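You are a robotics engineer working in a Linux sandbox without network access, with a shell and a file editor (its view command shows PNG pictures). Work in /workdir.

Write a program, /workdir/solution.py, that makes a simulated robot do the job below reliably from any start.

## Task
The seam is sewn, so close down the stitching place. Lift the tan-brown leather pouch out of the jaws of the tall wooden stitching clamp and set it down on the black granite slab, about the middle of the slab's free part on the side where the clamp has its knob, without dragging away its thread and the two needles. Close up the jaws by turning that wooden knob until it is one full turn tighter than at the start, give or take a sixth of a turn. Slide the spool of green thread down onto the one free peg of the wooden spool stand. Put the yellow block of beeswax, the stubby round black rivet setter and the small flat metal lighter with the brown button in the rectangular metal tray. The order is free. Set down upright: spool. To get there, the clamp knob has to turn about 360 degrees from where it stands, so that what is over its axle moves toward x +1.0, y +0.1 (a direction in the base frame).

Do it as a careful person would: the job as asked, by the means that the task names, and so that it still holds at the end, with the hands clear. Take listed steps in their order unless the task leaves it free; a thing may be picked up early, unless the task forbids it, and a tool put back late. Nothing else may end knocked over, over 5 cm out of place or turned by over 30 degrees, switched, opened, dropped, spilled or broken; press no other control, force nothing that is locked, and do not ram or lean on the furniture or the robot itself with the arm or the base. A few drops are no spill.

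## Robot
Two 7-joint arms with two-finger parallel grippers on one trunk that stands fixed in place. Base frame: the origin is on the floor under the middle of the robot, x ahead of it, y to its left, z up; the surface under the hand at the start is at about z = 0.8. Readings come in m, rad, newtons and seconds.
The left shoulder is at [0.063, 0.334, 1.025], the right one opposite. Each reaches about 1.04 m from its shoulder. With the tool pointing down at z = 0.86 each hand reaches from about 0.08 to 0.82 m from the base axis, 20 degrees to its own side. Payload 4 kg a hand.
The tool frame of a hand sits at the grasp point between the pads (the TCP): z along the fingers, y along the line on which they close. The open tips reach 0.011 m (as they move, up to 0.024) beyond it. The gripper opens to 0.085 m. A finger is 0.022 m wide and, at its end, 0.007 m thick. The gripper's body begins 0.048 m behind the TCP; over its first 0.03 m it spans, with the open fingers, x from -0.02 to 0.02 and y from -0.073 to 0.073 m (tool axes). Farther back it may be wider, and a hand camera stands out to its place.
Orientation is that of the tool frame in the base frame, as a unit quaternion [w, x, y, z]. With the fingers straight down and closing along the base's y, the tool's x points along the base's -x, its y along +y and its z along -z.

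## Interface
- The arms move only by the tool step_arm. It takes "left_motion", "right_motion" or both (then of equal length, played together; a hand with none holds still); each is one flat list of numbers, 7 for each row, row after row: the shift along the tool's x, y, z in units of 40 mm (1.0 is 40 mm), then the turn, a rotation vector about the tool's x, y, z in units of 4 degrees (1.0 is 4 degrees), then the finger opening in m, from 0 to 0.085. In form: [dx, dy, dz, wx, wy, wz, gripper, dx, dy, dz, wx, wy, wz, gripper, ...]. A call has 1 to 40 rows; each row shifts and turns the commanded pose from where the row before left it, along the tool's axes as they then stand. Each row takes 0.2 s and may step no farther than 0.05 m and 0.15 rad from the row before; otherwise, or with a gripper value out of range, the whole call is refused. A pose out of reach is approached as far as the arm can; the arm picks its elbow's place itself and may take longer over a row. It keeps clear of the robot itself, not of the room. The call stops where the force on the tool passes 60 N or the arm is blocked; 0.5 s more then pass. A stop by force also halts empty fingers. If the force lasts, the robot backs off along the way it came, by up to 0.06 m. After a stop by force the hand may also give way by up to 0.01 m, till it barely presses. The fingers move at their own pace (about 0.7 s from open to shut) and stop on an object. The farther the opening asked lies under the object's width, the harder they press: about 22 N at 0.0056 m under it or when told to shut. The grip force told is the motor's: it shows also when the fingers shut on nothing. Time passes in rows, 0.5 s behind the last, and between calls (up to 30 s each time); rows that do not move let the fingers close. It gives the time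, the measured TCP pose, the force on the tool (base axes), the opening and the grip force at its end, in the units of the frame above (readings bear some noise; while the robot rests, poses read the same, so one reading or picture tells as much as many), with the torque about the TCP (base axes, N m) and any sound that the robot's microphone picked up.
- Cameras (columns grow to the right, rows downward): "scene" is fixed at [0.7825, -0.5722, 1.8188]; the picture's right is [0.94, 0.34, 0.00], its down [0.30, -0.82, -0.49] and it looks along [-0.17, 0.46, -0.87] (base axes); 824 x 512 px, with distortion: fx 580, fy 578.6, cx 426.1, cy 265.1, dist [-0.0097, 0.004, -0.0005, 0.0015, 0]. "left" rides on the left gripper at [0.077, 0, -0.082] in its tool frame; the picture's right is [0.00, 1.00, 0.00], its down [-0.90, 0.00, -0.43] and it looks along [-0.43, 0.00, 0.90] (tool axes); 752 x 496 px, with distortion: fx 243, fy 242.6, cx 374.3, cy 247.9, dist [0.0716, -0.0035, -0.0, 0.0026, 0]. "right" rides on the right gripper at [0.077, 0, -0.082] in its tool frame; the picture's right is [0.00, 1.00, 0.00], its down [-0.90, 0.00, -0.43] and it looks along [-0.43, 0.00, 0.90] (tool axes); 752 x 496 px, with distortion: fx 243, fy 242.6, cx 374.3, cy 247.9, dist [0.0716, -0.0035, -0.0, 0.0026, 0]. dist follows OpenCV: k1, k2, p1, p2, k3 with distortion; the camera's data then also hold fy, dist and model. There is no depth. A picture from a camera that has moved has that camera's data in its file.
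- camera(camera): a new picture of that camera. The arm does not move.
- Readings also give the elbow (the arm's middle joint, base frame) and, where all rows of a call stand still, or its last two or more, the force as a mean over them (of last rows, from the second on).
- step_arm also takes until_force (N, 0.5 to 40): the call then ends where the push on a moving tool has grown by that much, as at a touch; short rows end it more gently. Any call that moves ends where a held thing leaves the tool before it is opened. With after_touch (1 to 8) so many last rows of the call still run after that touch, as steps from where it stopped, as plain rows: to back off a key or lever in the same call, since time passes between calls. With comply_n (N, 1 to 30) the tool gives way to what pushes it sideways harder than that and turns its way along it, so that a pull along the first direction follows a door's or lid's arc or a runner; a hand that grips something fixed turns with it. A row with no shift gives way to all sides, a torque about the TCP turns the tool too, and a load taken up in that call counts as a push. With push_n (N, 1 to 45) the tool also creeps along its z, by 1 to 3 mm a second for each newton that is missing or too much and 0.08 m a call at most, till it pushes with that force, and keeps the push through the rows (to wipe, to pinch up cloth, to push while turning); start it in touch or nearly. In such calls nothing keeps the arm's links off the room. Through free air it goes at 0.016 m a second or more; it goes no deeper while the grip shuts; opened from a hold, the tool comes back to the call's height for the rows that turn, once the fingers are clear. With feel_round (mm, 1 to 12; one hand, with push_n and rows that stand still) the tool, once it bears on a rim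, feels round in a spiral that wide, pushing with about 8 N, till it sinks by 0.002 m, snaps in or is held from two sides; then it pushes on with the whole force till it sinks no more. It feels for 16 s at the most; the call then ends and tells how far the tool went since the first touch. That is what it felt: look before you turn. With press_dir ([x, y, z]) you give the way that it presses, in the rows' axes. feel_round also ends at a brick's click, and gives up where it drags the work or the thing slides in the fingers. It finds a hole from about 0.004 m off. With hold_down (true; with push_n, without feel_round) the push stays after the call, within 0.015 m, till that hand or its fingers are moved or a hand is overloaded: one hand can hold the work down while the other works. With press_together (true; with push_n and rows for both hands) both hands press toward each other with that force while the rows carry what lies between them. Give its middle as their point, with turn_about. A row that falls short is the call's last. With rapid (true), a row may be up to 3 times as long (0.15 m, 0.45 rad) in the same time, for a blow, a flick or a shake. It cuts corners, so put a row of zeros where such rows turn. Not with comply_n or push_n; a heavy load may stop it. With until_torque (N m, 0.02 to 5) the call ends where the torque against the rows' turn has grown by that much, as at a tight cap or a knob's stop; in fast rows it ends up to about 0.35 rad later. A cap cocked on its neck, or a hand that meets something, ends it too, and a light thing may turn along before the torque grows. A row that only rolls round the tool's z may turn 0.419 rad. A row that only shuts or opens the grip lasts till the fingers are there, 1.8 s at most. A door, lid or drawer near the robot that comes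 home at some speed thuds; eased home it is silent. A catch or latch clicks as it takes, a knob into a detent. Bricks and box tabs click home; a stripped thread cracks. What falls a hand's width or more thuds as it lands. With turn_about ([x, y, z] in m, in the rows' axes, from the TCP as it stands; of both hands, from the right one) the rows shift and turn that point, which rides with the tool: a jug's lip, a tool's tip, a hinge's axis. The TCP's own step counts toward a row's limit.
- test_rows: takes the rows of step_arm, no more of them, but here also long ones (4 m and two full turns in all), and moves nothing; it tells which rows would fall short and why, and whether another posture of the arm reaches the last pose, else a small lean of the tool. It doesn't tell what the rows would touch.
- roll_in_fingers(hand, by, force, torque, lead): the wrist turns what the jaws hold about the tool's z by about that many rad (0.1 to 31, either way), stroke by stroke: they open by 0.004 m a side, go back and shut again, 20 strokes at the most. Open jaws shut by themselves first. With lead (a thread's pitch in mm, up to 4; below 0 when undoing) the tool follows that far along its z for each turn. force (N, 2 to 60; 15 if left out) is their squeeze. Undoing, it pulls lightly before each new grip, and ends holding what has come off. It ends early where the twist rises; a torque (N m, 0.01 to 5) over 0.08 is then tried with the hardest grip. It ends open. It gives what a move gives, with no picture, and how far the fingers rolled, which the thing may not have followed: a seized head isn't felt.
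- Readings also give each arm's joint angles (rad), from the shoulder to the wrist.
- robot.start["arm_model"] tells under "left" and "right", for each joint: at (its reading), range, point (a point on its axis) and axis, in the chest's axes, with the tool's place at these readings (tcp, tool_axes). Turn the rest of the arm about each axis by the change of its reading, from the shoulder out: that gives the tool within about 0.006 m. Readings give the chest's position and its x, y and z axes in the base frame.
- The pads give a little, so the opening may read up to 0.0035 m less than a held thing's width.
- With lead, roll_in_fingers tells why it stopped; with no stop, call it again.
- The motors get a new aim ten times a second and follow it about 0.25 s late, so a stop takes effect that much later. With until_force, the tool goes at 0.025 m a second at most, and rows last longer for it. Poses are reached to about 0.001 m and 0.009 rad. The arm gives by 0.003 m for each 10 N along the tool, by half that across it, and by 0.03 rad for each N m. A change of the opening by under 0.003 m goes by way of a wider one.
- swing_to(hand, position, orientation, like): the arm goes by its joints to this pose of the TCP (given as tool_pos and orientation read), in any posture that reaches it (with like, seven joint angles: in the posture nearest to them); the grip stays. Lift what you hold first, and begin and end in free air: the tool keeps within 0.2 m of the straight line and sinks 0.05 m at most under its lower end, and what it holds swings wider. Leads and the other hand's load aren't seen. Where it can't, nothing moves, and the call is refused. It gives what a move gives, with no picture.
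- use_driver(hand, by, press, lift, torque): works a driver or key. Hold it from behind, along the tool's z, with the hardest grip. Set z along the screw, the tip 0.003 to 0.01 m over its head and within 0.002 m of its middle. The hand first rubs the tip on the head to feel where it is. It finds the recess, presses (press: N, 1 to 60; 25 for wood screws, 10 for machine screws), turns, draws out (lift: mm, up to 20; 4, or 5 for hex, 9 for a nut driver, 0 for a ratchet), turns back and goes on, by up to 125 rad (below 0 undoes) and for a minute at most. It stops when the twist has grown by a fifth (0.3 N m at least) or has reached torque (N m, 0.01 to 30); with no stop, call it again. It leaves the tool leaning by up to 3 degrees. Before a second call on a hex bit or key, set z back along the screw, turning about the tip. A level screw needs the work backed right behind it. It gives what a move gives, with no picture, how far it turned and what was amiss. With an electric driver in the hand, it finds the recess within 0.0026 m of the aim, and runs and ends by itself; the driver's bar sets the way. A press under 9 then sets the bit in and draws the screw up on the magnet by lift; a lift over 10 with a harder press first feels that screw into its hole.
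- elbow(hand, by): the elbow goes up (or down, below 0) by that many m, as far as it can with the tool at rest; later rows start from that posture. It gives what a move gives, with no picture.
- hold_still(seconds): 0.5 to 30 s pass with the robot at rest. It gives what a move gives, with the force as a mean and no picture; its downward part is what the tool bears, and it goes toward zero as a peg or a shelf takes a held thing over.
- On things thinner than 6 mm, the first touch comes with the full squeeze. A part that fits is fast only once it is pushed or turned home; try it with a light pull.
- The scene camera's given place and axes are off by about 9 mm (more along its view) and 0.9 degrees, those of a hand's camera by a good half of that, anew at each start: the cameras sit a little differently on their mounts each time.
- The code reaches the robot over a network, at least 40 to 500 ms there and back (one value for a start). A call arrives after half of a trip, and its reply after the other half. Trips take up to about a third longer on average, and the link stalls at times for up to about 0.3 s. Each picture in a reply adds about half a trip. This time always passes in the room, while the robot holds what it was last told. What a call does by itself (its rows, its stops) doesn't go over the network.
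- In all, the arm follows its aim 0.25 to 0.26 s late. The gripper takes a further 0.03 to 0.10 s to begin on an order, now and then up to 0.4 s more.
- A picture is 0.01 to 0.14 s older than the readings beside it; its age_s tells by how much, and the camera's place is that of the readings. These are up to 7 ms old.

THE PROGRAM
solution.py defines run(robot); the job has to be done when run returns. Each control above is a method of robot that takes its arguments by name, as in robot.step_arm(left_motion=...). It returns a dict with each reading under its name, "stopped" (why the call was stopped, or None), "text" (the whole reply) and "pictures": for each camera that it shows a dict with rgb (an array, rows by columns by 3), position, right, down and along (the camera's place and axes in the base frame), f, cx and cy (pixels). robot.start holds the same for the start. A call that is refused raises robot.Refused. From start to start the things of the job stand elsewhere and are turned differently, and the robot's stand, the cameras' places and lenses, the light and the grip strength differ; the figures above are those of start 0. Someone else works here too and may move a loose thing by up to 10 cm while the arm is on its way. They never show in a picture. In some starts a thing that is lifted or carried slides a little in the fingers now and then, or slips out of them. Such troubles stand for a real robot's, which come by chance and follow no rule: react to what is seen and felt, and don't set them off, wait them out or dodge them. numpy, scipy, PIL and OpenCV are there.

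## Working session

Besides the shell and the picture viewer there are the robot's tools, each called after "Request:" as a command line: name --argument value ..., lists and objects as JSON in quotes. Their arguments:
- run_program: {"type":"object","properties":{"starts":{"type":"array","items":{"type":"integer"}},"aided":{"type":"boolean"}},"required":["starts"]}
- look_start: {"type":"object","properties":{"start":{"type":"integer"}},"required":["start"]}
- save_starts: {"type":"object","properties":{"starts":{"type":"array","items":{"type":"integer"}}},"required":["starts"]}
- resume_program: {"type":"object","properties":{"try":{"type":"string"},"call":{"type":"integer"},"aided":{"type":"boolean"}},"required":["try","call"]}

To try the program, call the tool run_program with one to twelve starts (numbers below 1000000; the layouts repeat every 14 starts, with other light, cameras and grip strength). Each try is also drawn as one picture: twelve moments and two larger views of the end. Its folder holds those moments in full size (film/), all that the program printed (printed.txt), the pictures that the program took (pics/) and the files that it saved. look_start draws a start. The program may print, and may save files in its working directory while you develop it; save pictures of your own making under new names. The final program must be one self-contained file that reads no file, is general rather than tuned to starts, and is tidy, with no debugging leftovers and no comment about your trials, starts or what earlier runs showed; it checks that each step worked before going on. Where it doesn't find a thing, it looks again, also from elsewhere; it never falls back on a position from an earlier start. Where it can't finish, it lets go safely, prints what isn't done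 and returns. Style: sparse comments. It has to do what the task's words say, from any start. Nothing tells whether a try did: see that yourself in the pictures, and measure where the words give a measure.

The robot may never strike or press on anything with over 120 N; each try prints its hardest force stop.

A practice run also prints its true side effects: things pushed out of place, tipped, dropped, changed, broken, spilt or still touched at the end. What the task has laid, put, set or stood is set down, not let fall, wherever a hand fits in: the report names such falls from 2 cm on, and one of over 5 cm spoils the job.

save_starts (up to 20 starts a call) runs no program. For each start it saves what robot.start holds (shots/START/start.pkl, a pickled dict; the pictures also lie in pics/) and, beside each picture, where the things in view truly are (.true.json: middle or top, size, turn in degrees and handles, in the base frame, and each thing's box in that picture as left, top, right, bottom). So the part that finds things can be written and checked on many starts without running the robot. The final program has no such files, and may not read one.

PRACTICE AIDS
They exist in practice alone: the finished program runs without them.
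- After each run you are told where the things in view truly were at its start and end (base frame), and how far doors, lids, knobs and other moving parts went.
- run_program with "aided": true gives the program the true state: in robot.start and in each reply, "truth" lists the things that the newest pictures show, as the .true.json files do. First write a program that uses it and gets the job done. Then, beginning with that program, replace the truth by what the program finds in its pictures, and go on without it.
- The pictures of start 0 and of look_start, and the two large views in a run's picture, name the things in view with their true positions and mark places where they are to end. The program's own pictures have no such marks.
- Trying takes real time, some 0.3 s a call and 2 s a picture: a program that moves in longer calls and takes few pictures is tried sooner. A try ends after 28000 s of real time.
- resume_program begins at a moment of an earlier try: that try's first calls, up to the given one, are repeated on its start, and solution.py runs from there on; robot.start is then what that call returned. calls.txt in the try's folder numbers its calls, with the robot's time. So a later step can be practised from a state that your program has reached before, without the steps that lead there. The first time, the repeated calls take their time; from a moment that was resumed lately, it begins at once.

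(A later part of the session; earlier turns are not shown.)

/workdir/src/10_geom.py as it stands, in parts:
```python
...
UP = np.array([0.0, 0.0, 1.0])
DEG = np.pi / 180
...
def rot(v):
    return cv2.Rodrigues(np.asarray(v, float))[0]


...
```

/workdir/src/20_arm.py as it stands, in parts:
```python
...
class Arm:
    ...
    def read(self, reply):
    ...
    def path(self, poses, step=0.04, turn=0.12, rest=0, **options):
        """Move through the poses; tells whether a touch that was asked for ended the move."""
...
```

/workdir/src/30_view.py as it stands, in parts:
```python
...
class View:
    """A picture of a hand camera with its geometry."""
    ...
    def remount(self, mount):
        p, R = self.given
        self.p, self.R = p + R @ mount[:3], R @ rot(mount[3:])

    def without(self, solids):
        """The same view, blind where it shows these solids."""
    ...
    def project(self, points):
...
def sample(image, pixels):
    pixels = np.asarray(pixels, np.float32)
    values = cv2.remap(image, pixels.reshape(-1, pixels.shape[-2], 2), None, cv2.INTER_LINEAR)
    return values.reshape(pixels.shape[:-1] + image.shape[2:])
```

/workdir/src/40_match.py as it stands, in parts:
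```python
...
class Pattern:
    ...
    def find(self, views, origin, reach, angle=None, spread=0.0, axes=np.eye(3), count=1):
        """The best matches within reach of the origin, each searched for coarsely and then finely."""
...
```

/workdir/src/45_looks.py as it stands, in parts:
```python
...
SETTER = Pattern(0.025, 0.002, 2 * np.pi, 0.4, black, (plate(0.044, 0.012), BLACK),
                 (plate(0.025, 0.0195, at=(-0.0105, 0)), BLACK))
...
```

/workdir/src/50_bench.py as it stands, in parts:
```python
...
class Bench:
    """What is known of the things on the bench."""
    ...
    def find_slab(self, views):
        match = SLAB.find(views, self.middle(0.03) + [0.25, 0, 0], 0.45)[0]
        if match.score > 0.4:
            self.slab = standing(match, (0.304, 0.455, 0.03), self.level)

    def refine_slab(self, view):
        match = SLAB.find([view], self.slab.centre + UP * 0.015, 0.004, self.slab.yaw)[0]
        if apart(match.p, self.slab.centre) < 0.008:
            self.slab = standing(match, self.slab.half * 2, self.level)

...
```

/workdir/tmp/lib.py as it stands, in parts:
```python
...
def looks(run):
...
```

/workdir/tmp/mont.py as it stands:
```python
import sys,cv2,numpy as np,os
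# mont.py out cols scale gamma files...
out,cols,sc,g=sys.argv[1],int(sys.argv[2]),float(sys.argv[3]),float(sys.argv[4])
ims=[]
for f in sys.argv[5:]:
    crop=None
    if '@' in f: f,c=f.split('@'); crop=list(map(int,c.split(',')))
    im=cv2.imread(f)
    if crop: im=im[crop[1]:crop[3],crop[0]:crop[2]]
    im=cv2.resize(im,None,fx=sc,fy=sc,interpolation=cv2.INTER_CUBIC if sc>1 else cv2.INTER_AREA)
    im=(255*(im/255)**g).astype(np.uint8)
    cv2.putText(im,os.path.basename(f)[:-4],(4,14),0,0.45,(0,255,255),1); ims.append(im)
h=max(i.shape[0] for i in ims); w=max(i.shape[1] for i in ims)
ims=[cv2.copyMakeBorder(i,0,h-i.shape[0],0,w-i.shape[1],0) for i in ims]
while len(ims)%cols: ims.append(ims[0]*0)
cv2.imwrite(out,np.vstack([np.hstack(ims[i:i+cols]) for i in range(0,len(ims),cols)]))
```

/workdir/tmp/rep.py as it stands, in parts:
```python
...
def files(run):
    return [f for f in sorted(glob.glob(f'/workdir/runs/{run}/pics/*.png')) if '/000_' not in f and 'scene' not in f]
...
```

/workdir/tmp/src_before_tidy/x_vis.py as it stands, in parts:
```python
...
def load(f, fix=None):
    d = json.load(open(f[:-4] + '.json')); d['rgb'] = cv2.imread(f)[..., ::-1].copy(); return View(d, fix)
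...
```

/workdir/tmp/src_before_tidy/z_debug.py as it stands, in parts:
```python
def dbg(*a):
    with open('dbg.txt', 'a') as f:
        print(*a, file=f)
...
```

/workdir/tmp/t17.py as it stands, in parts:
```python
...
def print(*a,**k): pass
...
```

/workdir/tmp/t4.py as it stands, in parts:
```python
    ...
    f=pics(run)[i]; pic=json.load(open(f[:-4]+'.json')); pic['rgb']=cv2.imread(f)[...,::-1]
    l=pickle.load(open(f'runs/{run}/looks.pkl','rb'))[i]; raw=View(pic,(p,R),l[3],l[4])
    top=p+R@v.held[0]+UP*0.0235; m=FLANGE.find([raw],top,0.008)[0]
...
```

```bash
cd /workdir; ls runs/025_start1065 runs/025_start1065/pics | head -40; cat tmp/p.sh; cat tmp/rep.py; cat runs/025_start1065/printed.txt | head; cat shots/1065/pics/*scene.true.json | head -80
```

```text
runs/025_start1065:
calls.txt
dbg.txt
film
film.png
looks.pkl
pics
printed.txt
solution.py

runs/025_start1065/pics:
000_left.json
000_left.png
000_right.json
000_right.png
000_scene.json
000_scene.png
006_left.json
006_left.png
009_left.json
009_left.png
011_left.json
011_left.png
014_left.json
014_left.png
017_left.json
017_left.png
021_right.json
021_right.png
023_right.json
023_right.png
026_right.json
026_right.png
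028_right.json
028_right.png
031_right.json
031_right.png
037_left.json
037_left.png
040_left.json
#!/bin/bash
# p.sh run cols scale idx[@crop]...
r=$1; c=$2; s=$3; shift 3; fs=($(ls /workdir/runs/$r/pics/*.png | grep -v -e '/000_' -e scene)); a=()
for i in "$@"; do n=${i%%@*}; x=""; [[ $i == *@* ]] && x="@${i#*@}"; a+=("${fs[$n]}$x"); done
python /workdir/tmp/mont.py /workdir/tmp/a.png $c $s 0.8 "${a[@]}"
# replay helpers: views from the pictures of a run of the final build
import glob, json, sys
from PIL import Image
src=''.join(open(f).read() for f in sorted(glob.glob('/workdir/src/[1-9]*.py')))
exec(src)
np.set_printoptions(suppress=True,precision=4,linewidth=200)
_S=None
def files(run):
    return [f for f in sorted(glob.glob(f'/workdir/runs/{run}/pics/*.png')) if '/000_' not in f and 'scene' not in f]
CAMAX=np.column_stack([[0,1,0],[-0.90,0,-0.43],[-0.43,0,0.90]]); _u,_,_vt=np.linalg.svd(CAMAX); CAMAX=_u@_vt
def view(f,opening=0.085,mount=np.zeros(6)):
    d=json.load(open(f[:-4]+'.json')); d['rgb']=np.array(Image.open(f).convert('RGB'))
    R=camera_axes(d)@CAMAX.T; p=np.array(d['position'])-R@CAMERA
    return View(d,(p,R),opening,mount)
def survey(run):
    fs=files(run); vs=[view(f) for f in fs[:10]]
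    (ml,l1),(mr,l2)=calibrate(vs[:5]),calibrate(vs[5:])
    return fs,vs,{'left':ml,'right':mr},(l1+l2)/2
While trying to put the setter in the tray: no hold on the setter
While trying to put the setter in the tray: no hold on the setter
While trying to put the setter in the tray: no hold on the setter
While trying to put the setter in the tray: no hold on the setter
While trying to put the setter in the tray: no hold on the setter
While trying to put the setter in the tray: no hold on the setter
Not done: put the setter in the tray
{"time_s": 0.0, "things": [{"name": "unstitched key pouch", "centre": [0.855, 0.147, 1.06], "size": [0.014, 0.108, 0.052], "yaw": -87.0, "tilt": 0, "foot_top_z": [1.034, 1.086], "box": [562, 161, 619, 185]}, {"name": "granite slab east end", "top": [0.91, 0.025, 0.83], "size": [0.13, 0.19], "yaw": -90.0}, {"name": "clamp knob", "centre": [0.71, 0.103, 0.88], "handles": [[0.71, 0.098, 0.88]], "moves": "turns", "axis": [0.06, -1.0, 0.0], "pivot": [0.71, 0.099, 0.88], "now": 0.0, "shut_open": [-660.0, 1800.0], "box": [500, 237, 530, 266]}, {"name": "thread spool", "centre": [0.523, 0.276, 0.823], "size": [0.041, 0.041, 0.047], "yaw": 69.0, "tilt": 0, "foot_top_z": [0.8, 0.847], "box": [417, 212, 434, 237]}, {"name": "sixth spool peg", "top": [0.4, 0.1, 0.814], "size": [0.048, 0.048], "yaw": -90.0}, {"name": "beeswax block", "centre": [0.646, 0.358, 0.809], "size": [0.05, 0.03, 0.018], "yaw": 131.0, "tilt": 0, "foot_top_z": [0.8, 0.818], "box": [457, 196, 477, 212]}, {"name": "scrap tray", "top": [0.42, -0.277, 0.804], "size": [0.124, 0.084], "yaw": 166.0}, {"name": "rivet setter", "centre": [0.805, -0.063, 0.81], "size": [0.02, 0.02, 0.044], "yaw": -85.0, "tilt": 90, "foot_top_z": [0.798, 0.821], "box": [560, 322, 582, 332]}, {"name": "scrap tray",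 "centre": [0.42, -0.277, 0.815], "size": [0.13, 0.09, 0.03], "yaw": 166.0, "tilt": 0, "foot_top_z": [0.8, 0.83], "box": [363, 410, 440, 470]}, {"name": "mini lighter", "centre": [0.356, -0.097, 0.806], "size": [0.015, 0.041, 0.013], "yaw": 60.0, "tilt": 0, "foot_top_z": [0.8, 0.813], "box": [356, 354, 376, 367]}, {"name": "thread spool", "centre": [0.4, 0.16, 0.837], "size": [0.041, 0.041, 0.047], "yaw": -10.0, "tilt": 0, "foot_top_z": [0.814, 0.861], "box": [370, 245, 389, 271]}, {"name": "thread spool", "centre": [0.4, 0.22, 0.837], "size": [0.041, 0.041, 0.047], "yaw": -30.0, "tilt": 0, "foot_top_z": [0.814, 0.861], "box": [369, 227, 387, 248]}, {"name": "thread spool", "centre": [0.4, 0.28, 0.837], "size": [0.041, 0.041, 0.047], "yaw": -50.0, "tilt": 0, "foot_top_z": [0.814, 0.861], "box": [368, 211, 386, 231]}, {"name": "spool stand", "centre": [0.4, 0.25, 0.831], "size": [0.38, 0.07, 0.062], "yaw": -90.0, "tilt": 0, "foot_top_z": [0.8, 0.862], "box": [363, 185, 398, 301]}, {"name": "lighter button", "centre": [0.338, -0.094, 0.806], "handles": [[0.334, -0.092, 0.806]], "moves": "slides", "axis": [0.86, -0.51, 0.0], "now": -0.0, "shut_open": [0.0, 0.003]}, {"name": "thread spool", "centre": [0.4, 0.34, 0.837], "size": [0.041, 0.041, 0.047], "yaw": -70.0, "tilt": 0, "foot_top_z": [0.814, 0.861], "box": [367, 196, 385, 215]}]}
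```

```bash
cd /workdir; cat tmp/mont.py; tmp/p.sh 025_start1065 2 1 35 36 37 38
```

```text
import sys,cv2,numpy as np,os
# mont.py out cols scale gamma files...
out,cols,sc,g=sys.argv[1],int(sys.argv[2]),float(sys.argv[3]),float(sys.argv[4])
ims=[]
for f in sys.argv[5:]:
    crop=None
    if '@' in f: f,c=f.split('@'); crop=list(map(int,c.split(',')))
    im=cv2.imread(f)
    if crop: im=im[crop[1]:crop[3],crop[0]:crop[2]]
    im=cv2.resize(im,None,fx=sc,fy=sc,interpolation=cv2.INTER_CUBIC if sc>1 else cv2.INTER_AREA)
    im=(255*(im/255)**g).astype(np.uint8)
    cv2.putText(im,os.path.basename(f)[:-4],(4,14),0,0.45,(0,255,255),1); ims.append(im)
h=max(i.shape[0] for i in ims); w=max(i.shape[1] for i in ims)
ims=[cv2.copyMakeBorder(i,0,h-i.shape[0],0,w-i.shape[1],0) for i in ims]
while len(ims)%cols: ims.append(ims[0]*0)
cv2.imwrite(out,np.vstack([np.hstack(ims[i:i+cols]) for i in range(0,len(ims),cols)]))
```

View /workdir/tmp/a.png

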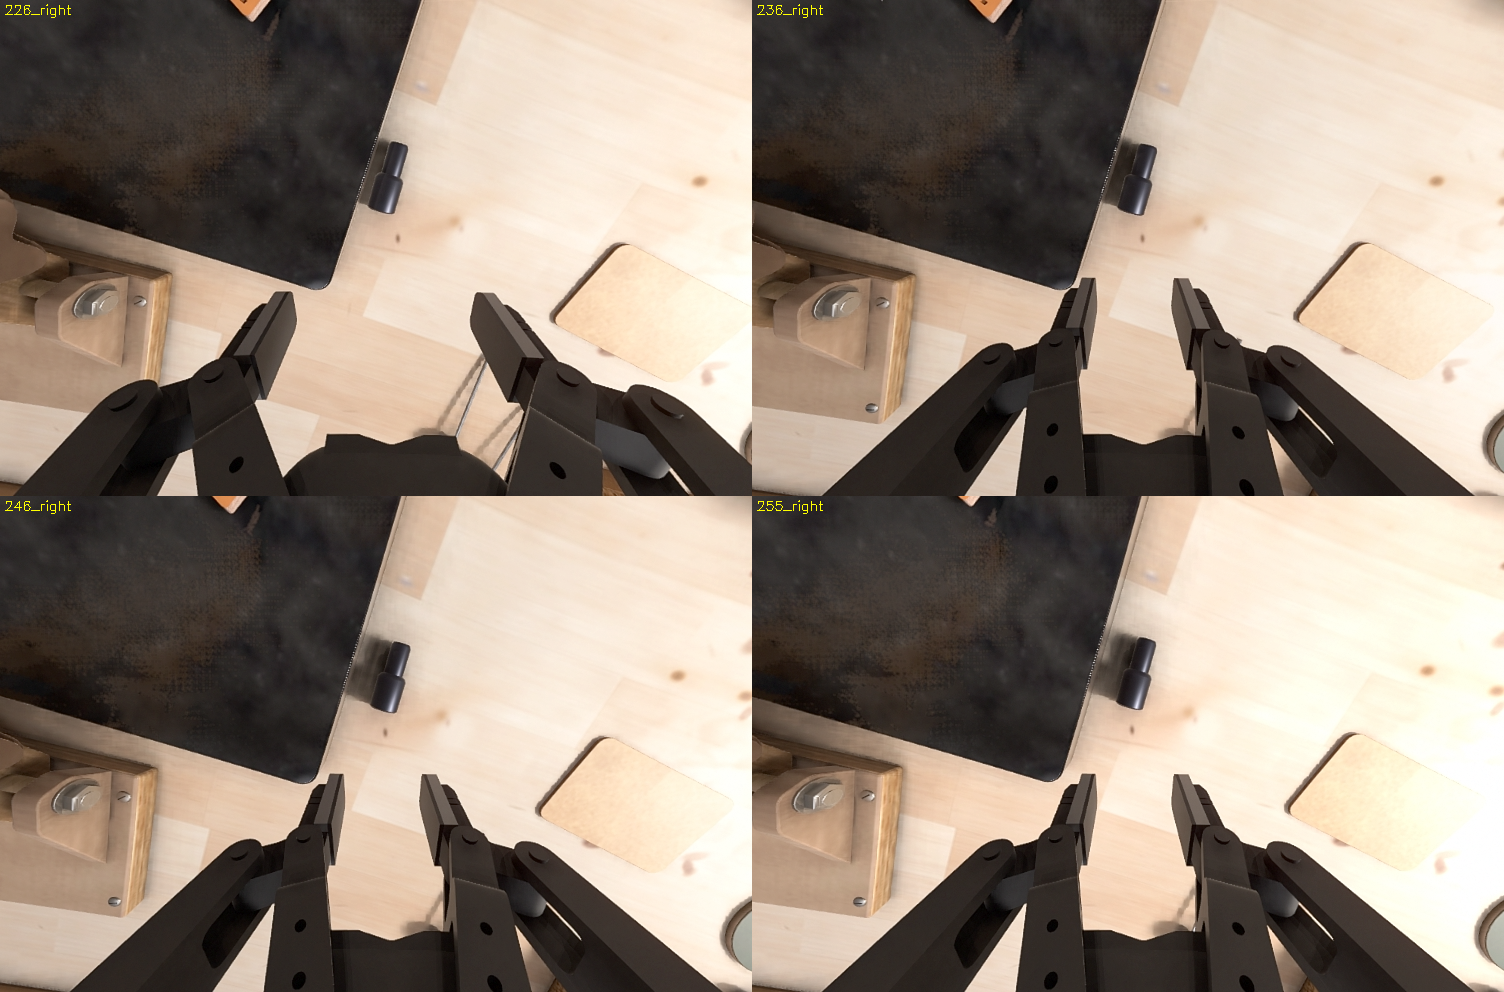

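```bash
cd /workdir; cat src/30_view.py src/40_match.py; cat src/z_debug.py
```

```text
# Lightness, redness and yellowness, measured against the bench.
TONES = np.array([[1 / 3, 1 / 3, 1 / 3], [2.5, -2.5, 0], [1, 1, -2]])


def box(low, high):
    return np.array([[x, y, z] for x in (low[0], high[0]) for y in (low[1], high[1]) for z in (low[2], high[2])])


def camera_axes(picture):
    u, _, vt = np.linalg.svd(np.column_stack([picture["right"], picture["down"], picture["along"]]))
    return u @ vt


def bench_tone(tones, rgb):
    """The bench is the brightest large thing in view; pixels that are burnt out tell nothing of its colour."""
    light = tones[:, 0]
    bright = np.percentile(light, 70)
    sound = (light >= min(bright, np.log(205))) & (rgb.max(1) < 248)
    return np.float32([np.median(light[light >= bright]), *np.median(tones[sound, 1:], axis=0)])


class View:
    """A picture of a hand camera with its geometry."""

    def __init__(self, picture, tool, opening, mount):
        self.rgb = np.ascontiguousarray(picture["rgb"], np.uint8)
        self.given = tool[0] + tool[1] @ CAMERA, camera_axes(picture)
        f = picture["f"]
        self.K = np.array([[f, 0, picture["cx"]], [0, picture.get("fy", f), picture["cy"]], [0, 0, 1]], float)
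        self.dist = np.array(picture.get("dist", np.zeros(5)), float)
        self.remount(mount)
        self.clear = np.full(self.rgb.shape[:2], 255, np.uint8)
        tip = tip_reach(opening)
        pad = box((-0.012, opening / 2 - 0.002, tip - 0.04), (0.013, opening / 2 + 0.01, tip + 0.002))
        link = np.r_[box((-0.012, opening / 2 - 0.002, tip - 0.04), (0.016, opening / 2 + 0.016, tip - 0.035)),
                     box((-0.02, 0.015, -0.07), (0.02, 0.075, -0.05))]
        for part in (pad, link, box((-0.03, 0, -0.09), (0.032, 0.04, -0.06))):
            for side in (1, -1):
                corners = self.project(tool[0] + (part * [1, side, 1]) @ tool[1].T)
                cv2.fillConvexPoly(self.clear, cv2.convexHull(corners.astype(np.int32)), 0)
        tone = cv2.transform(np.log(cv2.GaussianBlur(self.rgb.astype(np.float32), (0, 0), 0.6) + 10), TONES)
        self.tone = tone - bench_tone(tone[self.clear > 0][::7], self.rgb[self.clear > 0][::7])

    def remount(self, mount):
        p, R = self.given
        self.p, self.R = p + R @ mount[:3], R @ rot(mount[3:])

    def without(self, solids):
        """The same view, blind where it shows these solids."""
        other, (rows, columns) = copy.copy(self), self.clear.shape
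        u, v = np.meshgrid(np.arange(columns // 8 + 2) * 8, np.arange(rows // 8 + 2) * 8)
        sparse = (self.directions(np.dstack([u, v])) @ self.R.T).reshape(u.shape + (3,))
        rays = cv2.warpAffine(sparse, 4 * np.eye(2, 3), (columns // 2 + 1, rows // 2 + 1))
        free = np.ones(rays.shape[:2], np.float32)
        for solid in solids:
            free[solid.hit(self.p, rays)] = 0
        other.clear = self.clear * (cv2.warpAffine(free, 2 * np.eye(2, 3), (columns, rows)) > 0.5)
        return other

    def tone_at(self, points):
        """The median tone at those of the points that are in view."""
        pixels = self.project(np.reshape(points, (-1, 3)))
        tones = sample(self.tone, pixels)[sample(self.clear, pixels) == 255]
        return np.median(tones, axis=0) if len(tones) else np.full(3, np.nan)

    def project(self, points):
        c = (np.asarray(points, float) - self.p) @ self.R
        z = np.maximum(c[..., 2], 1e-3)
        x, y = np.clip(c[..., 0] / z, -2, 2), np.clip(c[..., 1] / z, -2, 2)
        r = x * x + y * y
        k1, k2, p1, p2, k3 = self.dist
        g = 1 + r * (k1 + r * (k2 + r * k3))
        u = x * g + 2 * p1 * x * y + p2 * (r + 2 * x * x)
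        v = y * g + 2 * p2 * x * y + p1 * (r + 2 * y * y)
        return np.stack([self.K[0, 0] * u + self.K[0, 2], self.K[1, 1] * v + self.K[1, 2]], -1)

    def directions(self, pixels):
        pixels = np.asarray(pixels, float).reshape(-1, 1, 2)
        n = cv2.undistortPointsIter(pixels, self.K, self.dist, None, None, (3, 30, 1e-6)).reshape(-1, 2)
        d = np.c_[n, np.ones(len(n))]
        return d / np.linalg.norm(d, axis=1)[:, None]


def tones_at(views, points):
    """The tone at each point, as most of the views show it."""
    tones = np.ma.stack([np.ma.array(sample(view.tone, pixels), mask=np.repeat(sample(view.clear, pixels) < 255, 3))
                         for view in views for pixels in [view.project(points)]])
    return np.ma.median(tones, axis=0).filled(np.nan)


def sample(image, pixels):
    pixels = np.asarray(pixels, np.float32)
    values = cv2.remap(image, pixels.reshape(-1, pixels.shape[-2], 2), None, cv2.INTER_LINEAR)
    return values.reshape(pixels.shape[:-1] + image.shape[2:])


def plate(length, width, corner=0.001, at=(0, 0)):
    """Signed distance to a rounded rectangle."""
    def distance(x, y):
        a, b = abs(x - at[0]) - length / 2 + corner, abs(y - at[1]) - width / 2 + corner
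        return np.hypot(np.maximum(a, 0), np.maximum(b, 0)) + np.minimum(np.maximum(a, b), 0) - corner
    return distance


def disc(diameter, at=(0, 0)):
    return plate(diameter, diameter, diameter / 2, at)


def star(x, y):
    return np.hypot(x, y) - 0.0256 - 0.0046 * np.cos(5 * np.arctan2(y, x))


def bent_strip(x, y):
    """The pouch's upper edge, whose free end bends to the side."""
    return plate(0.086, 0.0045, at=(0.005, 0))(x, y - np.maximum(-x, 0) * np.tan(BEND))


Match = namedtuple("Match", "score p angle")


class Pattern:
    """How a thing looks in one plane: patches of colour, and how much their outlines count against their colours."""

    def __init__(self, radius, grain, period, outline, colour, *patches):
        self.radius, self.grain, self.period = radius, grain, period
        self.outline, self.colour, self.patches = outline, colour, patches

    def outlined(self):
        """For use against a ground that is not the bench's."""
        return Pattern(self.radius, self.grain, self.period, 1 if self.outline else 0, self.colour, *self.patches)

    def features(self, image, seen, pixel):
        """Three channels of local contrast and two of edge direction."""
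        known = np.dstack([image * seen[..., None], seen])
        near, wide = (cv2.GaussianBlur(known, (0, 0), k * self.grain / pixel) for k in (0.5, 3.5))
        contrast = (near[..., :3] / (near[..., 3:] + 1e-6) - wide[..., :3] / (wide[..., 3:] + 1e-6)) * seen[..., None]
        image = cv2.GaussianBlur(image, (0, 0), 0.7)
        slope = (cv2.Sobel(image, -1, 1, 0) + 1j * cv2.Sobel(image, -1, 0, 1)) / 8
        twice = (slope * slope).sum(2)
        twice *= cv2.erode(seen, np.ones((3, 3))) / (abs(twice) + (0.003 if pixel >= self.grain else 0.001))
        return np.dstack([contrast, twice.real, twice.imag])

    def drawn(self, angle, pixel):
        n = int((self.radius + 7 * self.grain) / pixel)
        a, b = np.meshgrid(*[np.arange(-n, n + 1, dtype=np.float32) * pixel] * 2)
        cos, sin = float(np.cos(angle)), float(np.sin(angle))
        image, nearest = np.zeros(a.shape + (3,), np.float32), np.inf
        for shape, tone in self.patches:
            distance = shape(a * cos + b * sin, b * cos - a * sin)
            image += np.clip(0.5 - distance / pixel / 1.5, 0, 1)[..., None] * (np.float32(tone) - image)
            nearest = np.minimum(nearest, distance)
        window, inside = np.float32(nearest < 7 * self.grain), np.float32(nearest < -self.grain)
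        template = np.float32(self.features(image, np.ones_like(window), pixel) * window[..., None])
        return template, window, inside / inside.sum()

    def section(self, views, origin, axes, reach, pixel):
        """The views laid onto a plane and blended, the steep and near ones counting most."""
        size = 2 * (int((self.radius + 7 * self.grain) / pixel) + int(np.ceil(reach / pixel))) + 1
        n = size // 4 + 2
        a, b = np.meshgrid(*[(np.arange(n) * 4 - size // 2) * pixel] * 2)
        points = origin + a[..., None] * axes[:, 0] + b[..., None] * axes[:, 1]
        total, weights = 0, 1e-6
        for view in views:
            weight = ((view.p - origin) @ axes[:, 2]) ** 4 / ((view.p - points) ** 2).sum(2) ** 3
            sparse = np.dstack([view.project(points), weight]).astype(np.float32)
            dense = cv2.warpAffine(sparse, 4 * np.eye(2, 3), (size, size))
            seen, image = np.float32(sample(view.clear, dense[..., :2]) == 255), sample(view.tone, dense[..., :2])
            fits = self.colour(*image.transpose(2, 0, 1)) if self.colour else seen
            weight = (seen * dense[..., 2])[..., None]
            total, weights = total + np.dstack([self.features(image, seen, pixel), fits]) * weight, weights + weight
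        return np.float32(total / weights)

    def scan(self, views, origin, axes, reach, angles, pixel, count=1):
        field, volume = self.section(views, origin, axes, reach, pixel), []
        energy = (field[..., :3] ** 2).sum(2)
        for angle in angles:
            template, window, inside = self.drawn(angle, pixel)
            colours, edges, score = template[..., :3], template[..., 3:], 0
            if self.outline > 0:
                score += self.outline * correlate(field[..., 3:5], edges) / (edges ** 2).sum()
            if self.outline < 1:
                both = (colours ** 2).sum() + correlate(energy, window)
                score += (1 - self.outline) * 2 * correlate(field[..., :3], colours) / both
            volume.append(score * np.minimum(correlate(field[..., 5], inside) / 0.6, 1) if self.colour else score)
        volume = np.array(volume)
        best, found = volume.max(0), []
        for _ in range(count):
            row, column = np.unravel_index(best.argmax(), best.shape)
            k = volume[:, row, column].argmax()
            place = np.array([peak(volume[k, row], column), peak(volume[k, :, column], row)]) - len(best) // 2
            angle = np.interp(peak(volume.max((1, 2)), k) if count == 1 else k, range(len(angles)), angles)
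            found.append(Match(float(best[row, column]), origin + axes[:, :2] @ place * pixel, angle))
            cv2.circle(best, (int(column), int(row)), int(self.radius / pixel), -1, -1)
        return found

    def find(self, views, origin, reach, angle=None, spread=0.0, axes=np.eye(3), count=1):
        """The best matches within reach of the origin, each searched for coarsely and then finely."""
        step = min(2.5 * self.grain / self.radius, self.period / 6)
        if angle is None:
            angle, spread = 0.0, self.period / 2
        turns = int(np.ceil(spread / step)) if step else 0
        rough = self.scan(views, origin, axes, reach, angle + step * np.arange(-turns, turns + 1), self.grain, count)
        fine = np.linspace(-step, step, 7 if step else 1)
        return sorted((self.scan(views, m.p, axes, 2 * self.grain, m.angle + fine, self.grain / 3)[0] for m in rough),
                      key=lambda m: -m.score)


def correlate(image, template):
    return cv2.matchTemplate(np.ascontiguousarray(image), np.ascontiguousarray(template), cv2.TM_CCORR)


def peak(values, i):
    if not 0 < i < len(values) - 1:
        return i
    before, at, after = values[i - 1:i + 2]
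    return i + np.clip((after - before) / (2 * max(2 * at - before - after, 1e-9)), -0.5, 0.5)




def dbg(*a):
    with open('dbg.txt', 'a') as f:
        print(*a, file=f)
np.set_printoptions(suppress=True, linewidth=200)
import pickle
_look = Arm.look
_looks = []
def look(self):
    held = self.load and (self.load.solid.centre, self.load.solid.half, self.load.solid.axes)
    _looks.append((self.side, self.p, self.R, self.width, self.mount, held))
    pickle.dump(_looks, open('looks.pkl', 'wb'))
    dbg('    [pic', len(_looks) - 1, self.side + ']') if len(_looks) > 10 else None
    return _look(self)
Arm.look = look
```

```bash
cd /workdir; cat > tmp/t20.py <<'EOF'
exec(open('/workdir/tmp/rep.py').read())
import pickle
run='025_start1065'
fs=files(run); L=pickle.load(open(f'runs/{run}/looks.pkl','rb'))
def V(i):
    side,p,R,w,mount,_=L[i]
    d=json.load(open(fs[i][:-4]+'.json')); d['rgb']=np.array(Image.open(fs[i]).convert('RGB'))
    return View(d,(p,R),w,mount)
b=Bench(); b.level=0.79975
vs=[V(i) for i in range(10)]
for i,v in enumerate(vs): v.remount(L[10 if i<5 else 12][4])
b.find_slab(vs); print(b.slab.centre,b.slab.yaw/DEG)
ims=[]
for i in (35,36,37,38):
    v=V(i); b.refine_slab(v); print(i,b.slab.centre,b.slab.yaw/DEG)
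    m=[v.without([b.slab])]
    o=np.array([0.805,-0.07,0.8098])
    for a in (5,185):
        print('  ',SETTER.find(m,o,0.015,a*DEG,0.2)[0])
    n=80; a,c=np.meshgrid(np.arange(-n,n)*0.0005,np.arange(-n,n)*0.0005)
    pts=o+np.dstack([a,-c,0*a]); px=v.project(pts)
    t=sample(v.tone,px); cl=sample(m[0].clear,px)
    row=[sample(v.rgb,px)[...,::-1]]+[cv2.cvtColor(np.uint8(np.clip(128+k*t[...,j]+(100 if j==0 else 0),0,255)),cv2.COLOR_GRAY2BGR) for j,k in enumerate((90,200,200))]+[cv2.cvtColor(cl,cv2.COLOR_GRAY2BGR)]
    ims.append(np.hstack(row))
    print(t[50:130:4,95].round(2).T)
cv2.imwrite('tmp/a.png',cv2.resize(np.vstack(ims),None,fx=1.8,fy=1.8))
EOF
python tmp/t20.py
```

```text
[0.8664 0.1813 0.8147] 0.6311137223054808
35 [0.871  0.1786 0.8147] 0.16638824623217272
   Match(score=0.7436239123344421, p=array([ 0.8049, -0.063 ,  0.8098]), angle=np.float64(0.09236148849674256))
   Match(score=0.6267569065093994, p=array([ 0.8041, -0.0598,  0.8098]), angle=np.float64(3.2276989604560833))
[[-1.58 -1.82 -1.8  -1.78 -1.58 -0.68 -1.05 -0.55 -0.28 -0.2  -0.16 -0.14 -0.11 -0.1  -0.09 -0.08 -0.07 -0.06 -0.06 -0.06]
 [ 0.13  0.02  0.01 -0.05 -0.14 -0.23 -0.15 -0.03  0.   -0.01 -0.01 -0.01 -0.02 -0.02 -0.02 -0.02 -0.02 -0.02 -0.03 -0.02]
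 [ 0.08 -0.15 -0.33 -0.38 -0.51 -0.5  -0.48 -0.06  0.   -0.   -0.01 -0.   -0.01 -0.01 -0.02 -0.02 -0.02 -0.02 -0.03 -0.03]]
36 [0.87   0.1791 0.8147] 0.32605785011481186
   Match(score=0.6859409213066101, p=array([ 0.8052, -0.0671,  0.8098]), angle=np.float64(0.09144609737444115))
   Match(score=0.6274570822715759, p=array([ 0.8041, -0.0635,  0.8098]), angle=np.float64(3.257766930858001))
[[-2.04 -2.1  -2.16 -1.99 -2.03 -2.   -1.71 -0.77 -0.94 -0.68 -0.27 -0.21 -0.16 -0.15 -0.13 -0.11 -0.09 -0.08 -0.07 -0.06]
 [ 0.23  0.3   0.23  0.11  0.08  0.02 -0.14 -0.22 -0.16 -0.02  0.02  0.02  0.01  0.   -0.01 -0.   -0.    0.    0.   -0.01]
 [ 0.15  0.2   0.25 -0.14 -0.29 -0.33 -0.48 -0.5  -0.47 -0.07 -0.   -0.    0.01  0.01  0.01  0.01 -0.    0.    0.   -0.01]]
37 [0.8674 0.1801 0.8147] 0.9344867031516734
   Match(score=0.6662023067474365, p=array([ 0.8052, -0.0751,  0.8098]), angle=np.float64(0.089233382101339))
   Match(score=0.6575710773468018, p=array([ 0.804 , -0.0718,  0.8098]), angle=np.float64(3.24390298717005))
[[-1.31 -1.58 -1.73 -1.59 -1.96 -2.19 -2.29 -2.05 -2.21 -2.06 -1.72 -0.77 -0.91 -0.67 -0.28 -0.19 -0.15 -0.13 -0.11 -0.1 ]
 [ 0.13  0.15  0.18  0.17  0.19  0.16  0.24  0.14  0.15 -0.04 -0.12 -0.2  -0.19 -0.01 -0.01  0.01 -0.01 -0.   -0.02 -0.01]
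 [ 0.11  0.14  0.16  0.14  0.18  0.19  0.23 -0.12 -0.23 -0.37 -0.52 -0.52 -0.48 -0.06 -0.   -0.01  0.   -0.   -0.01 -0.01]]
38 [0.8704 0.1794 0.8147] 0.2009044131633674
   Match(score=0.6780520677566528, p=array([ 0.8055, -0.0748,  0.8098]), angle=np.float64(0.08730789900370628))
   Match(score=0.6538335680961609, p=array([ 0.8045, -0.0715,  0.8098]), angle=np.float64(3.235428310051888))
[[-1.37 -1.58 -1.64 -1.64 -1.99 -2.28 -2.41 -2.31 -2.25 -2.05 -1.58 -0.62 -1.06 -0.53 -0.29 -0.17 -0.13 -0.12 -0.1  -0.08]
 [-0.07 -0.07 -0.04 -0.02  0.02  0.03  0.02  0.02  0.07 -0.13 -0.31 -0.4  -0.33 -0.18 -0.16 -0.15 -0.17 -0.16 -0.17 -0.18]
 [-0.08 -0.06 -0.08 -0.07 -0.03  0.06 -0.04 -0.24 -0.38 -0.53 -0.7  -0.68 -0.63 -0.23 -0.16 -0.18 -0.17 -0.18 -0.18 -0.18]]
```

View /workdir/tmp/a.png

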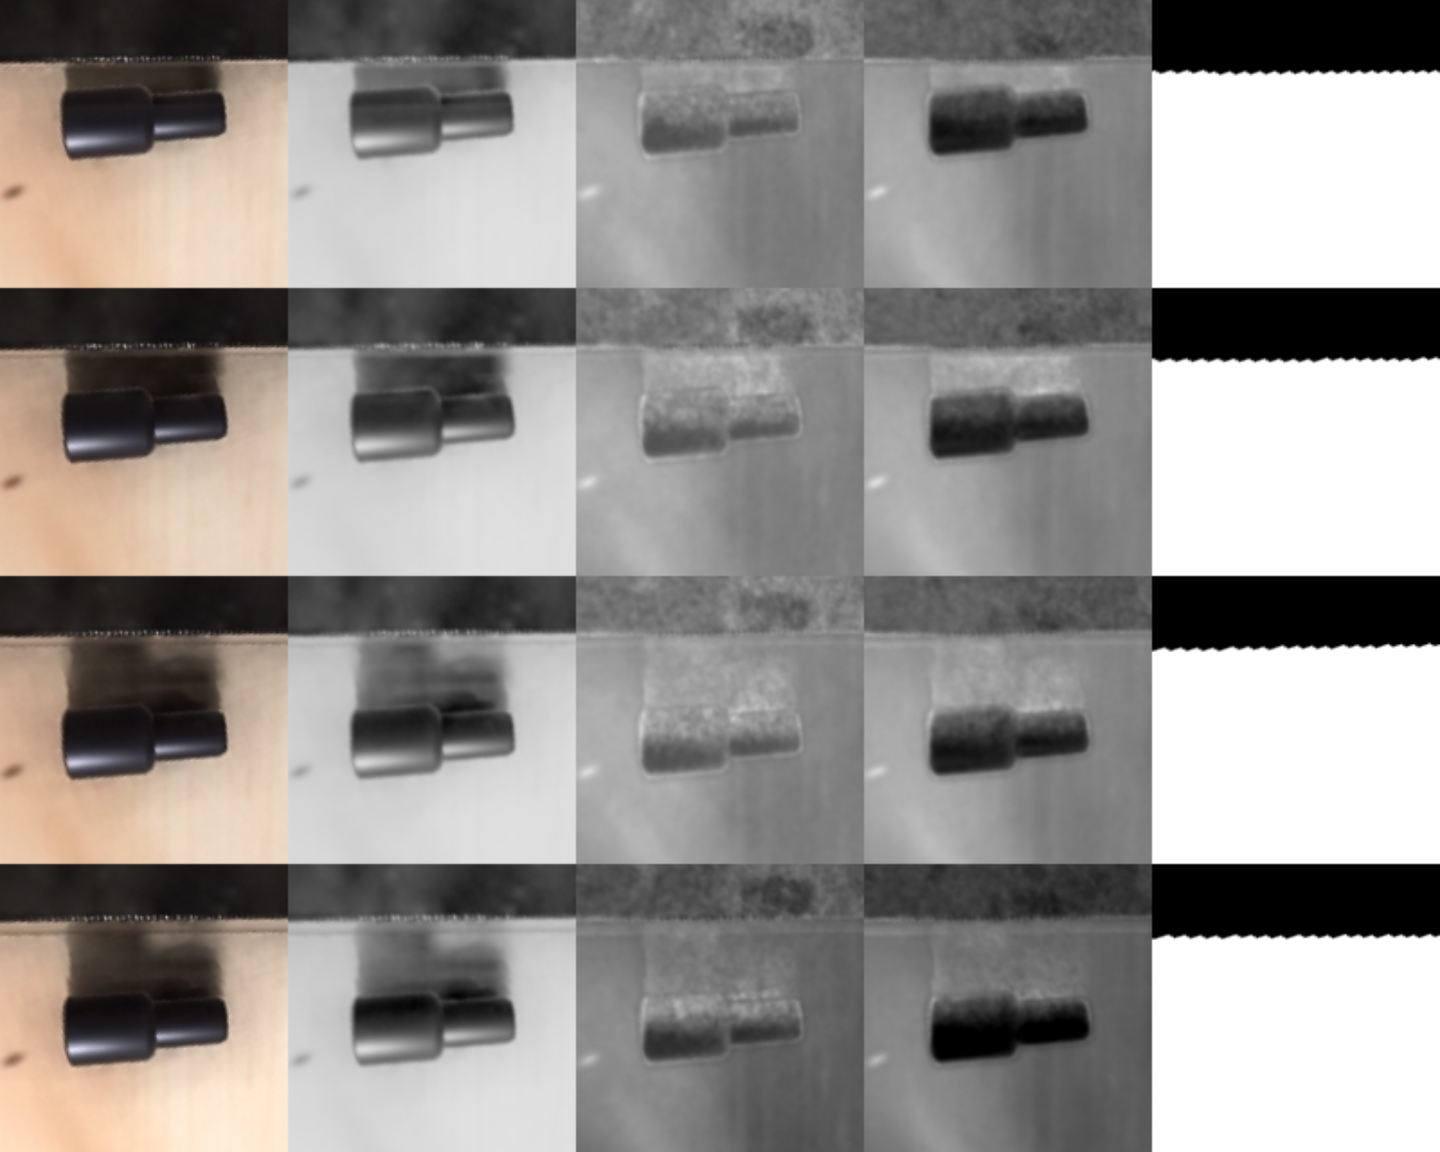

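```bash
cd /workdir; ls runs | wc -l; ls runs/*/looks.pkl | wc -l; cat > tmp/t21.py <<'EOF'
exec(open('/workdir/tmp/rep.py').read())
import pickle,re,os,ast
data=[]
for d in sorted(glob.glob('runs/*/looks.pkl')):
    run=d.split('/')[1]
    if not os.path.exists(f'runs/{run}/dbg.txt'): continue
    fs=files(run)
    try: L=pickle.load(open(d,'rb'))
    except Exception as e: continue
    if len(fs)!=len(L) or len(L[0])<6: print('skip',run,len(fs),len(L)); continue
    lines=open(f'runs/{run}/dbg.txt').read().split('\n'); n=0
    for a,b in zip(lines,lines[1:]):
        m=re.match(r'\s+\[pic (\d+)',a)
        if m and b.startswith('  find setter [(') and n<4:
            f=ast.literal_eval(b[len('  find setter '):])[0]
            if f[0]>0.55 and f[1][2]<0.82:
                i=int(m[1]); data.append((run,i,fs[i],L[i][:5],f)); n+=1
print(len(data))
pickle.dump(data,open('tmp/setter_looks.pkl','wb'))
EOF
python tmp/t21.py
```

```text
105
69Traceback (most recent call last):
  File "/workdir/tmp/t21.py", line 16, in <module>
    if f[0]>0.55 and f[1][2]<0.82:
                     ~~~~^^^
IndexError: list index out of range
```

```bash
cd /workdir; sed -i 's/if f\[0\]>0.55 and f\[1\]\[2\]<0.82:/if len(f)==4 and len(f[1])==3 and f[0]>0.55 and f[1][2]<0.82:/' tmp/t21.py; python tmp/t21.py
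cat > tmp/t22.py <<'EOF'
exec(open('/workdir/tmp/rep.py').read())
import pickle
data=pickle.load(open('tmp/setter_looks.pkl','rb'))
def V(f,L):
    side,p,R,w,mount=L
    d=json.load(open(f[:-4]+'.json')); d['rgb']=np.array(Image.open(f).convert('RGB'))
    return View(d,(p,R),w,mount)
ims=[]
for run,i,f,L,m in data:
    v=V(f,L); o=np.array(m[1]); ax=rot(UP*m[2]*DEG)
    a,c=np.meshgrid(np.linspace(-0.019,-0.003,8),np.linspace(-0.007,0.007,8))
    t=sample(v.tone,v.project(o+np.dstack([a,c,0*a])@ax.T)).reshape(-1,3).mean(0)
    print(run,i,m[0],m[2],t.round(2))
    a,c=np.meshgrid(np.arange(-70,70)*0.0005,np.arange(-45,45)*0.0005)
    im=sample(v.rgb,v.project(o+np.dstack([a,-c,0*a])@ax.T))[...,::-1].copy()
    cv2.putText(im,f'{len(ims)}',(2,10),0,0.35,(0,0,255),1); ims.append(im)
while len(ims)%10: ims.append(ims[0]*0)
cv2.imwrite('tmp/a.png',np.vstack([np.hstack(ims[i:i+10]) for i in range(0,len(ims),10)]))
EOF
python tmp/t22.py | awk '{printf "%s ", $0; if (NR%2==0) print ""}'
```

```text
88
013_start1 44 0.73 6 [-1.71 -0.18 -0.47] 013_start1 45 0.72 6 [-1.66 -0.17 -0.46] 
013_start1 46 0.75 5 [-1.66 -0.16 -0.47] 013_start1 47 0.74 5 [-1.57 -0.17 -0.48] 
013_start12 66 0.78 5 [-1.76 -0.23 -0.53] 013_start12 68 0.65 3 [-1.39 -0.2  -0.51] 
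013_start45 70 0.75 5 [-1.76 -0.19 -0.45] 013_start45 71 0.72 5 [-1.65 -0.18 -0.47] 
013_start45 72 0.75 5 [-1.64 -0.16 -0.48] 013_start45 73 0.76 5 [-1.59 -0.16 -0.49] 
013_start5 44 0.79 5 [-1.68 -0.22 -0.53] 013_start6 106 0.72 5 [-1.65 -0.13 -0.44] 
013_start6 107 0.74 5 [-1.63 -0.11 -0.43] 013_start6 110 0.83 16 [-1.49 -0.11 -0.4 ] 
013_start6 111 0.75 16 [-1.56 -0.12 -0.43] 013_start9 133 0.75 5 [-1.72 -0.17 -0.49] 
013_start9 134 0.74 5 [-1.68 -0.17 -0.49] 013_start9 135 0.73 5 [-1.64 -0.15 -0.48] 
013_start9 136 0.72 4 [-1.56 -0.17 -0.48] 014_start0 51 0.72 5 [-1.81 -0.18 -0.45] 
014_start0 52 0.7 5 [-1.76 -0.18 -0.45] 014_start0 53 0.76 5 [-1.71 -0.16 -0.46] 
014_start0 54 0.76 5 [-1.66 -0.15 -0.46] 014_start11 49 0.79 5 [-1.54 -0.23 -0.54] 
014_start2 118 0.8 5 [-1.64 -0.24 -0.53] 014_start2 120 0.68 -41 [-1.37 -0.18 -0.48] 
014_start2 121 0.64 -40 [-1.5  -0.17 -0.48] 014_start6 51 0.75 5 [-1.65 -0.14 -0.46] 
014_start6 52 0.74 5 [-1.62 -0.11 -0.42] 014_start6 54 0.69 -37 [-1.34 -0.21 -0.51] 
014_start9 25 0.75 5 [-1.7  -0.18 -0.48] 014_start9 26 0.73 5 [-1.68 -0.14 -0.45] 
014_start9 27 0.73 5 [-1.65 -0.15 -0.48] 014_start9 28 0.71 4 [-1.56 -0.16 -0.48] 
015_start140000 35 0.68 5 [-1.62 -0.16 -0.47] 015_start140000 36 0.69 5 [-1.65 -0.18 -0.47] 
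015_start140000 37 0.72 5 [-1.54 -0.17 -0.48] 015_start140000 38 0.74 5 [-1.63 -0.15 -0.47] 
015_start140001 35 0.75 5 [-1.76 -0.22 -0.49] 015_start140001 36 0.69 5 [-1.71 -0.19 -0.45] 
015_start140001 37 0.7 4 [-1.63 -0.13 -0.44] 015_start140002 35 0.8 5 [-1.68 -0.22 -0.5 ] 
015_start140002 37 0.78 -61 [-1.61 -0.18 -0.49] 015_start140003 38 0.73 6 [-1.73 -0.23 -0.51] 
015_start140005 35 0.8 5 [-1.6 -0.2 -0.5] 015_start140006 35 0.79 5 [-1.76 -0.17 -0.45] 
015_start140006 36 0.79 5 [-1.73 -0.16 -0.45] 015_start140006 37 0.79 5 [-1.71 -0.14 -0.45] 
015_start140007 35 0.75 5 [-1.52 -0.15 -0.44] 015_start140007 36 0.78 5 [-1.51 -0.14 -0.44] 
015_start140008 35 0.79 5 [-1.6  -0.32 -0.63] 015_start140009 38 0.79 5 [-1.66 -0.2  -0.49] 
015_start140009 39 0.77 5 [-1.73 -0.18 -0.46] 015_start140009 40 0.78 6 [-1.69 -0.16 -0.45] 
015_start140009 41 0.76 5 [-1.62 -0.17 -0.45] 015_start140011 35 0.78 5 [-1.62 -0.22 -0.53] 
015_start140012 35 0.79 5 [-1.67 -0.26 -0.55] 015_start140013 35 0.7 6 [-1.8  -0.21 -0.5 ] 
015_start140013 36 0.7 6 [-1.8  -0.19 -0.49] 015_start140013 37 0.66 -175 [-1.93 -0.05 -0.28] 
015_start140013 38 0.71 5 [-1.76 -0.14 -0.44] 025_start1000 47 0.78 6 [-1.67 -0.2  -0.5 ] 
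025_start1000 48 0.78 5 [-1.71 -0.15 -0.46] 025_start1004 35 0.75 5 [-1.67 -0.16 -0.45] 
025_start1004 36 0.78 5 [-1.63 -0.13 -0.44] 025_start1004 37 0.75 5 [-1.64 -0.15 -0.45] 
025_start1012 35 0.8 5 [-1.61 -0.24 -0.53] 025_start1030 35 0.76 5 [-1.61 -0.15 -0.5 ] 
025_start1037 37 0.78 6 [-1.66 -0.22 -0.49] 025_start1037 38 0.7 5 [-1.69 -0.2  -0.47] 
025_start1037 39 0.72 5 [-1.67 -0.17 -0.45] 025_start1037 40 0.73 5 [-1.61 -0.17 -0.45] 
025_start1038 35 0.77 5 [-1.61 -0.08 -0.47] 025_start1038 37 0.77 -61 [-1.51 -0.17 -0.49] 
025_start1045 35 0.73 6 [-1.71 -0.19 -0.47] 025_start1045 36 0.73 6 [-1.7  -0.17 -0.46] 
025_start1045 37 0.71 5 [-1.67 -0.16 -0.45] 025_start1045 38 0.68 -175 [-1.72 -0.1  -0.29] 
025_start1062 35 0.83 5 [-1.53 -0.28 -0.57] 025_start1065 35 0.73 5 [-1.48 -0.09 -0.42] 
025_start1065 36 0.68 5 [-1.56 -0.07 -0.39] 025_start1065 37 0.66 -175 [-1.77  0.04 -0.21] 
025_start1065 38 0.66 -175 [-1.81 -0.12 -0.39] 025_start1080 35 0.82 5 [-1.5  -0.31 -0.61] 
025_start1080 37 0.79 -61 [-1.57 -0.18 -0.47] 025_start1085 35 0.75 5 [-1.66 -0.16 -0.46] 
025_start1085 36 0.74 5 [-1.64 -0.15 -0.46] 025_start280004 46 0.76 5 [-1.66 -0.35 -0.67] 
```

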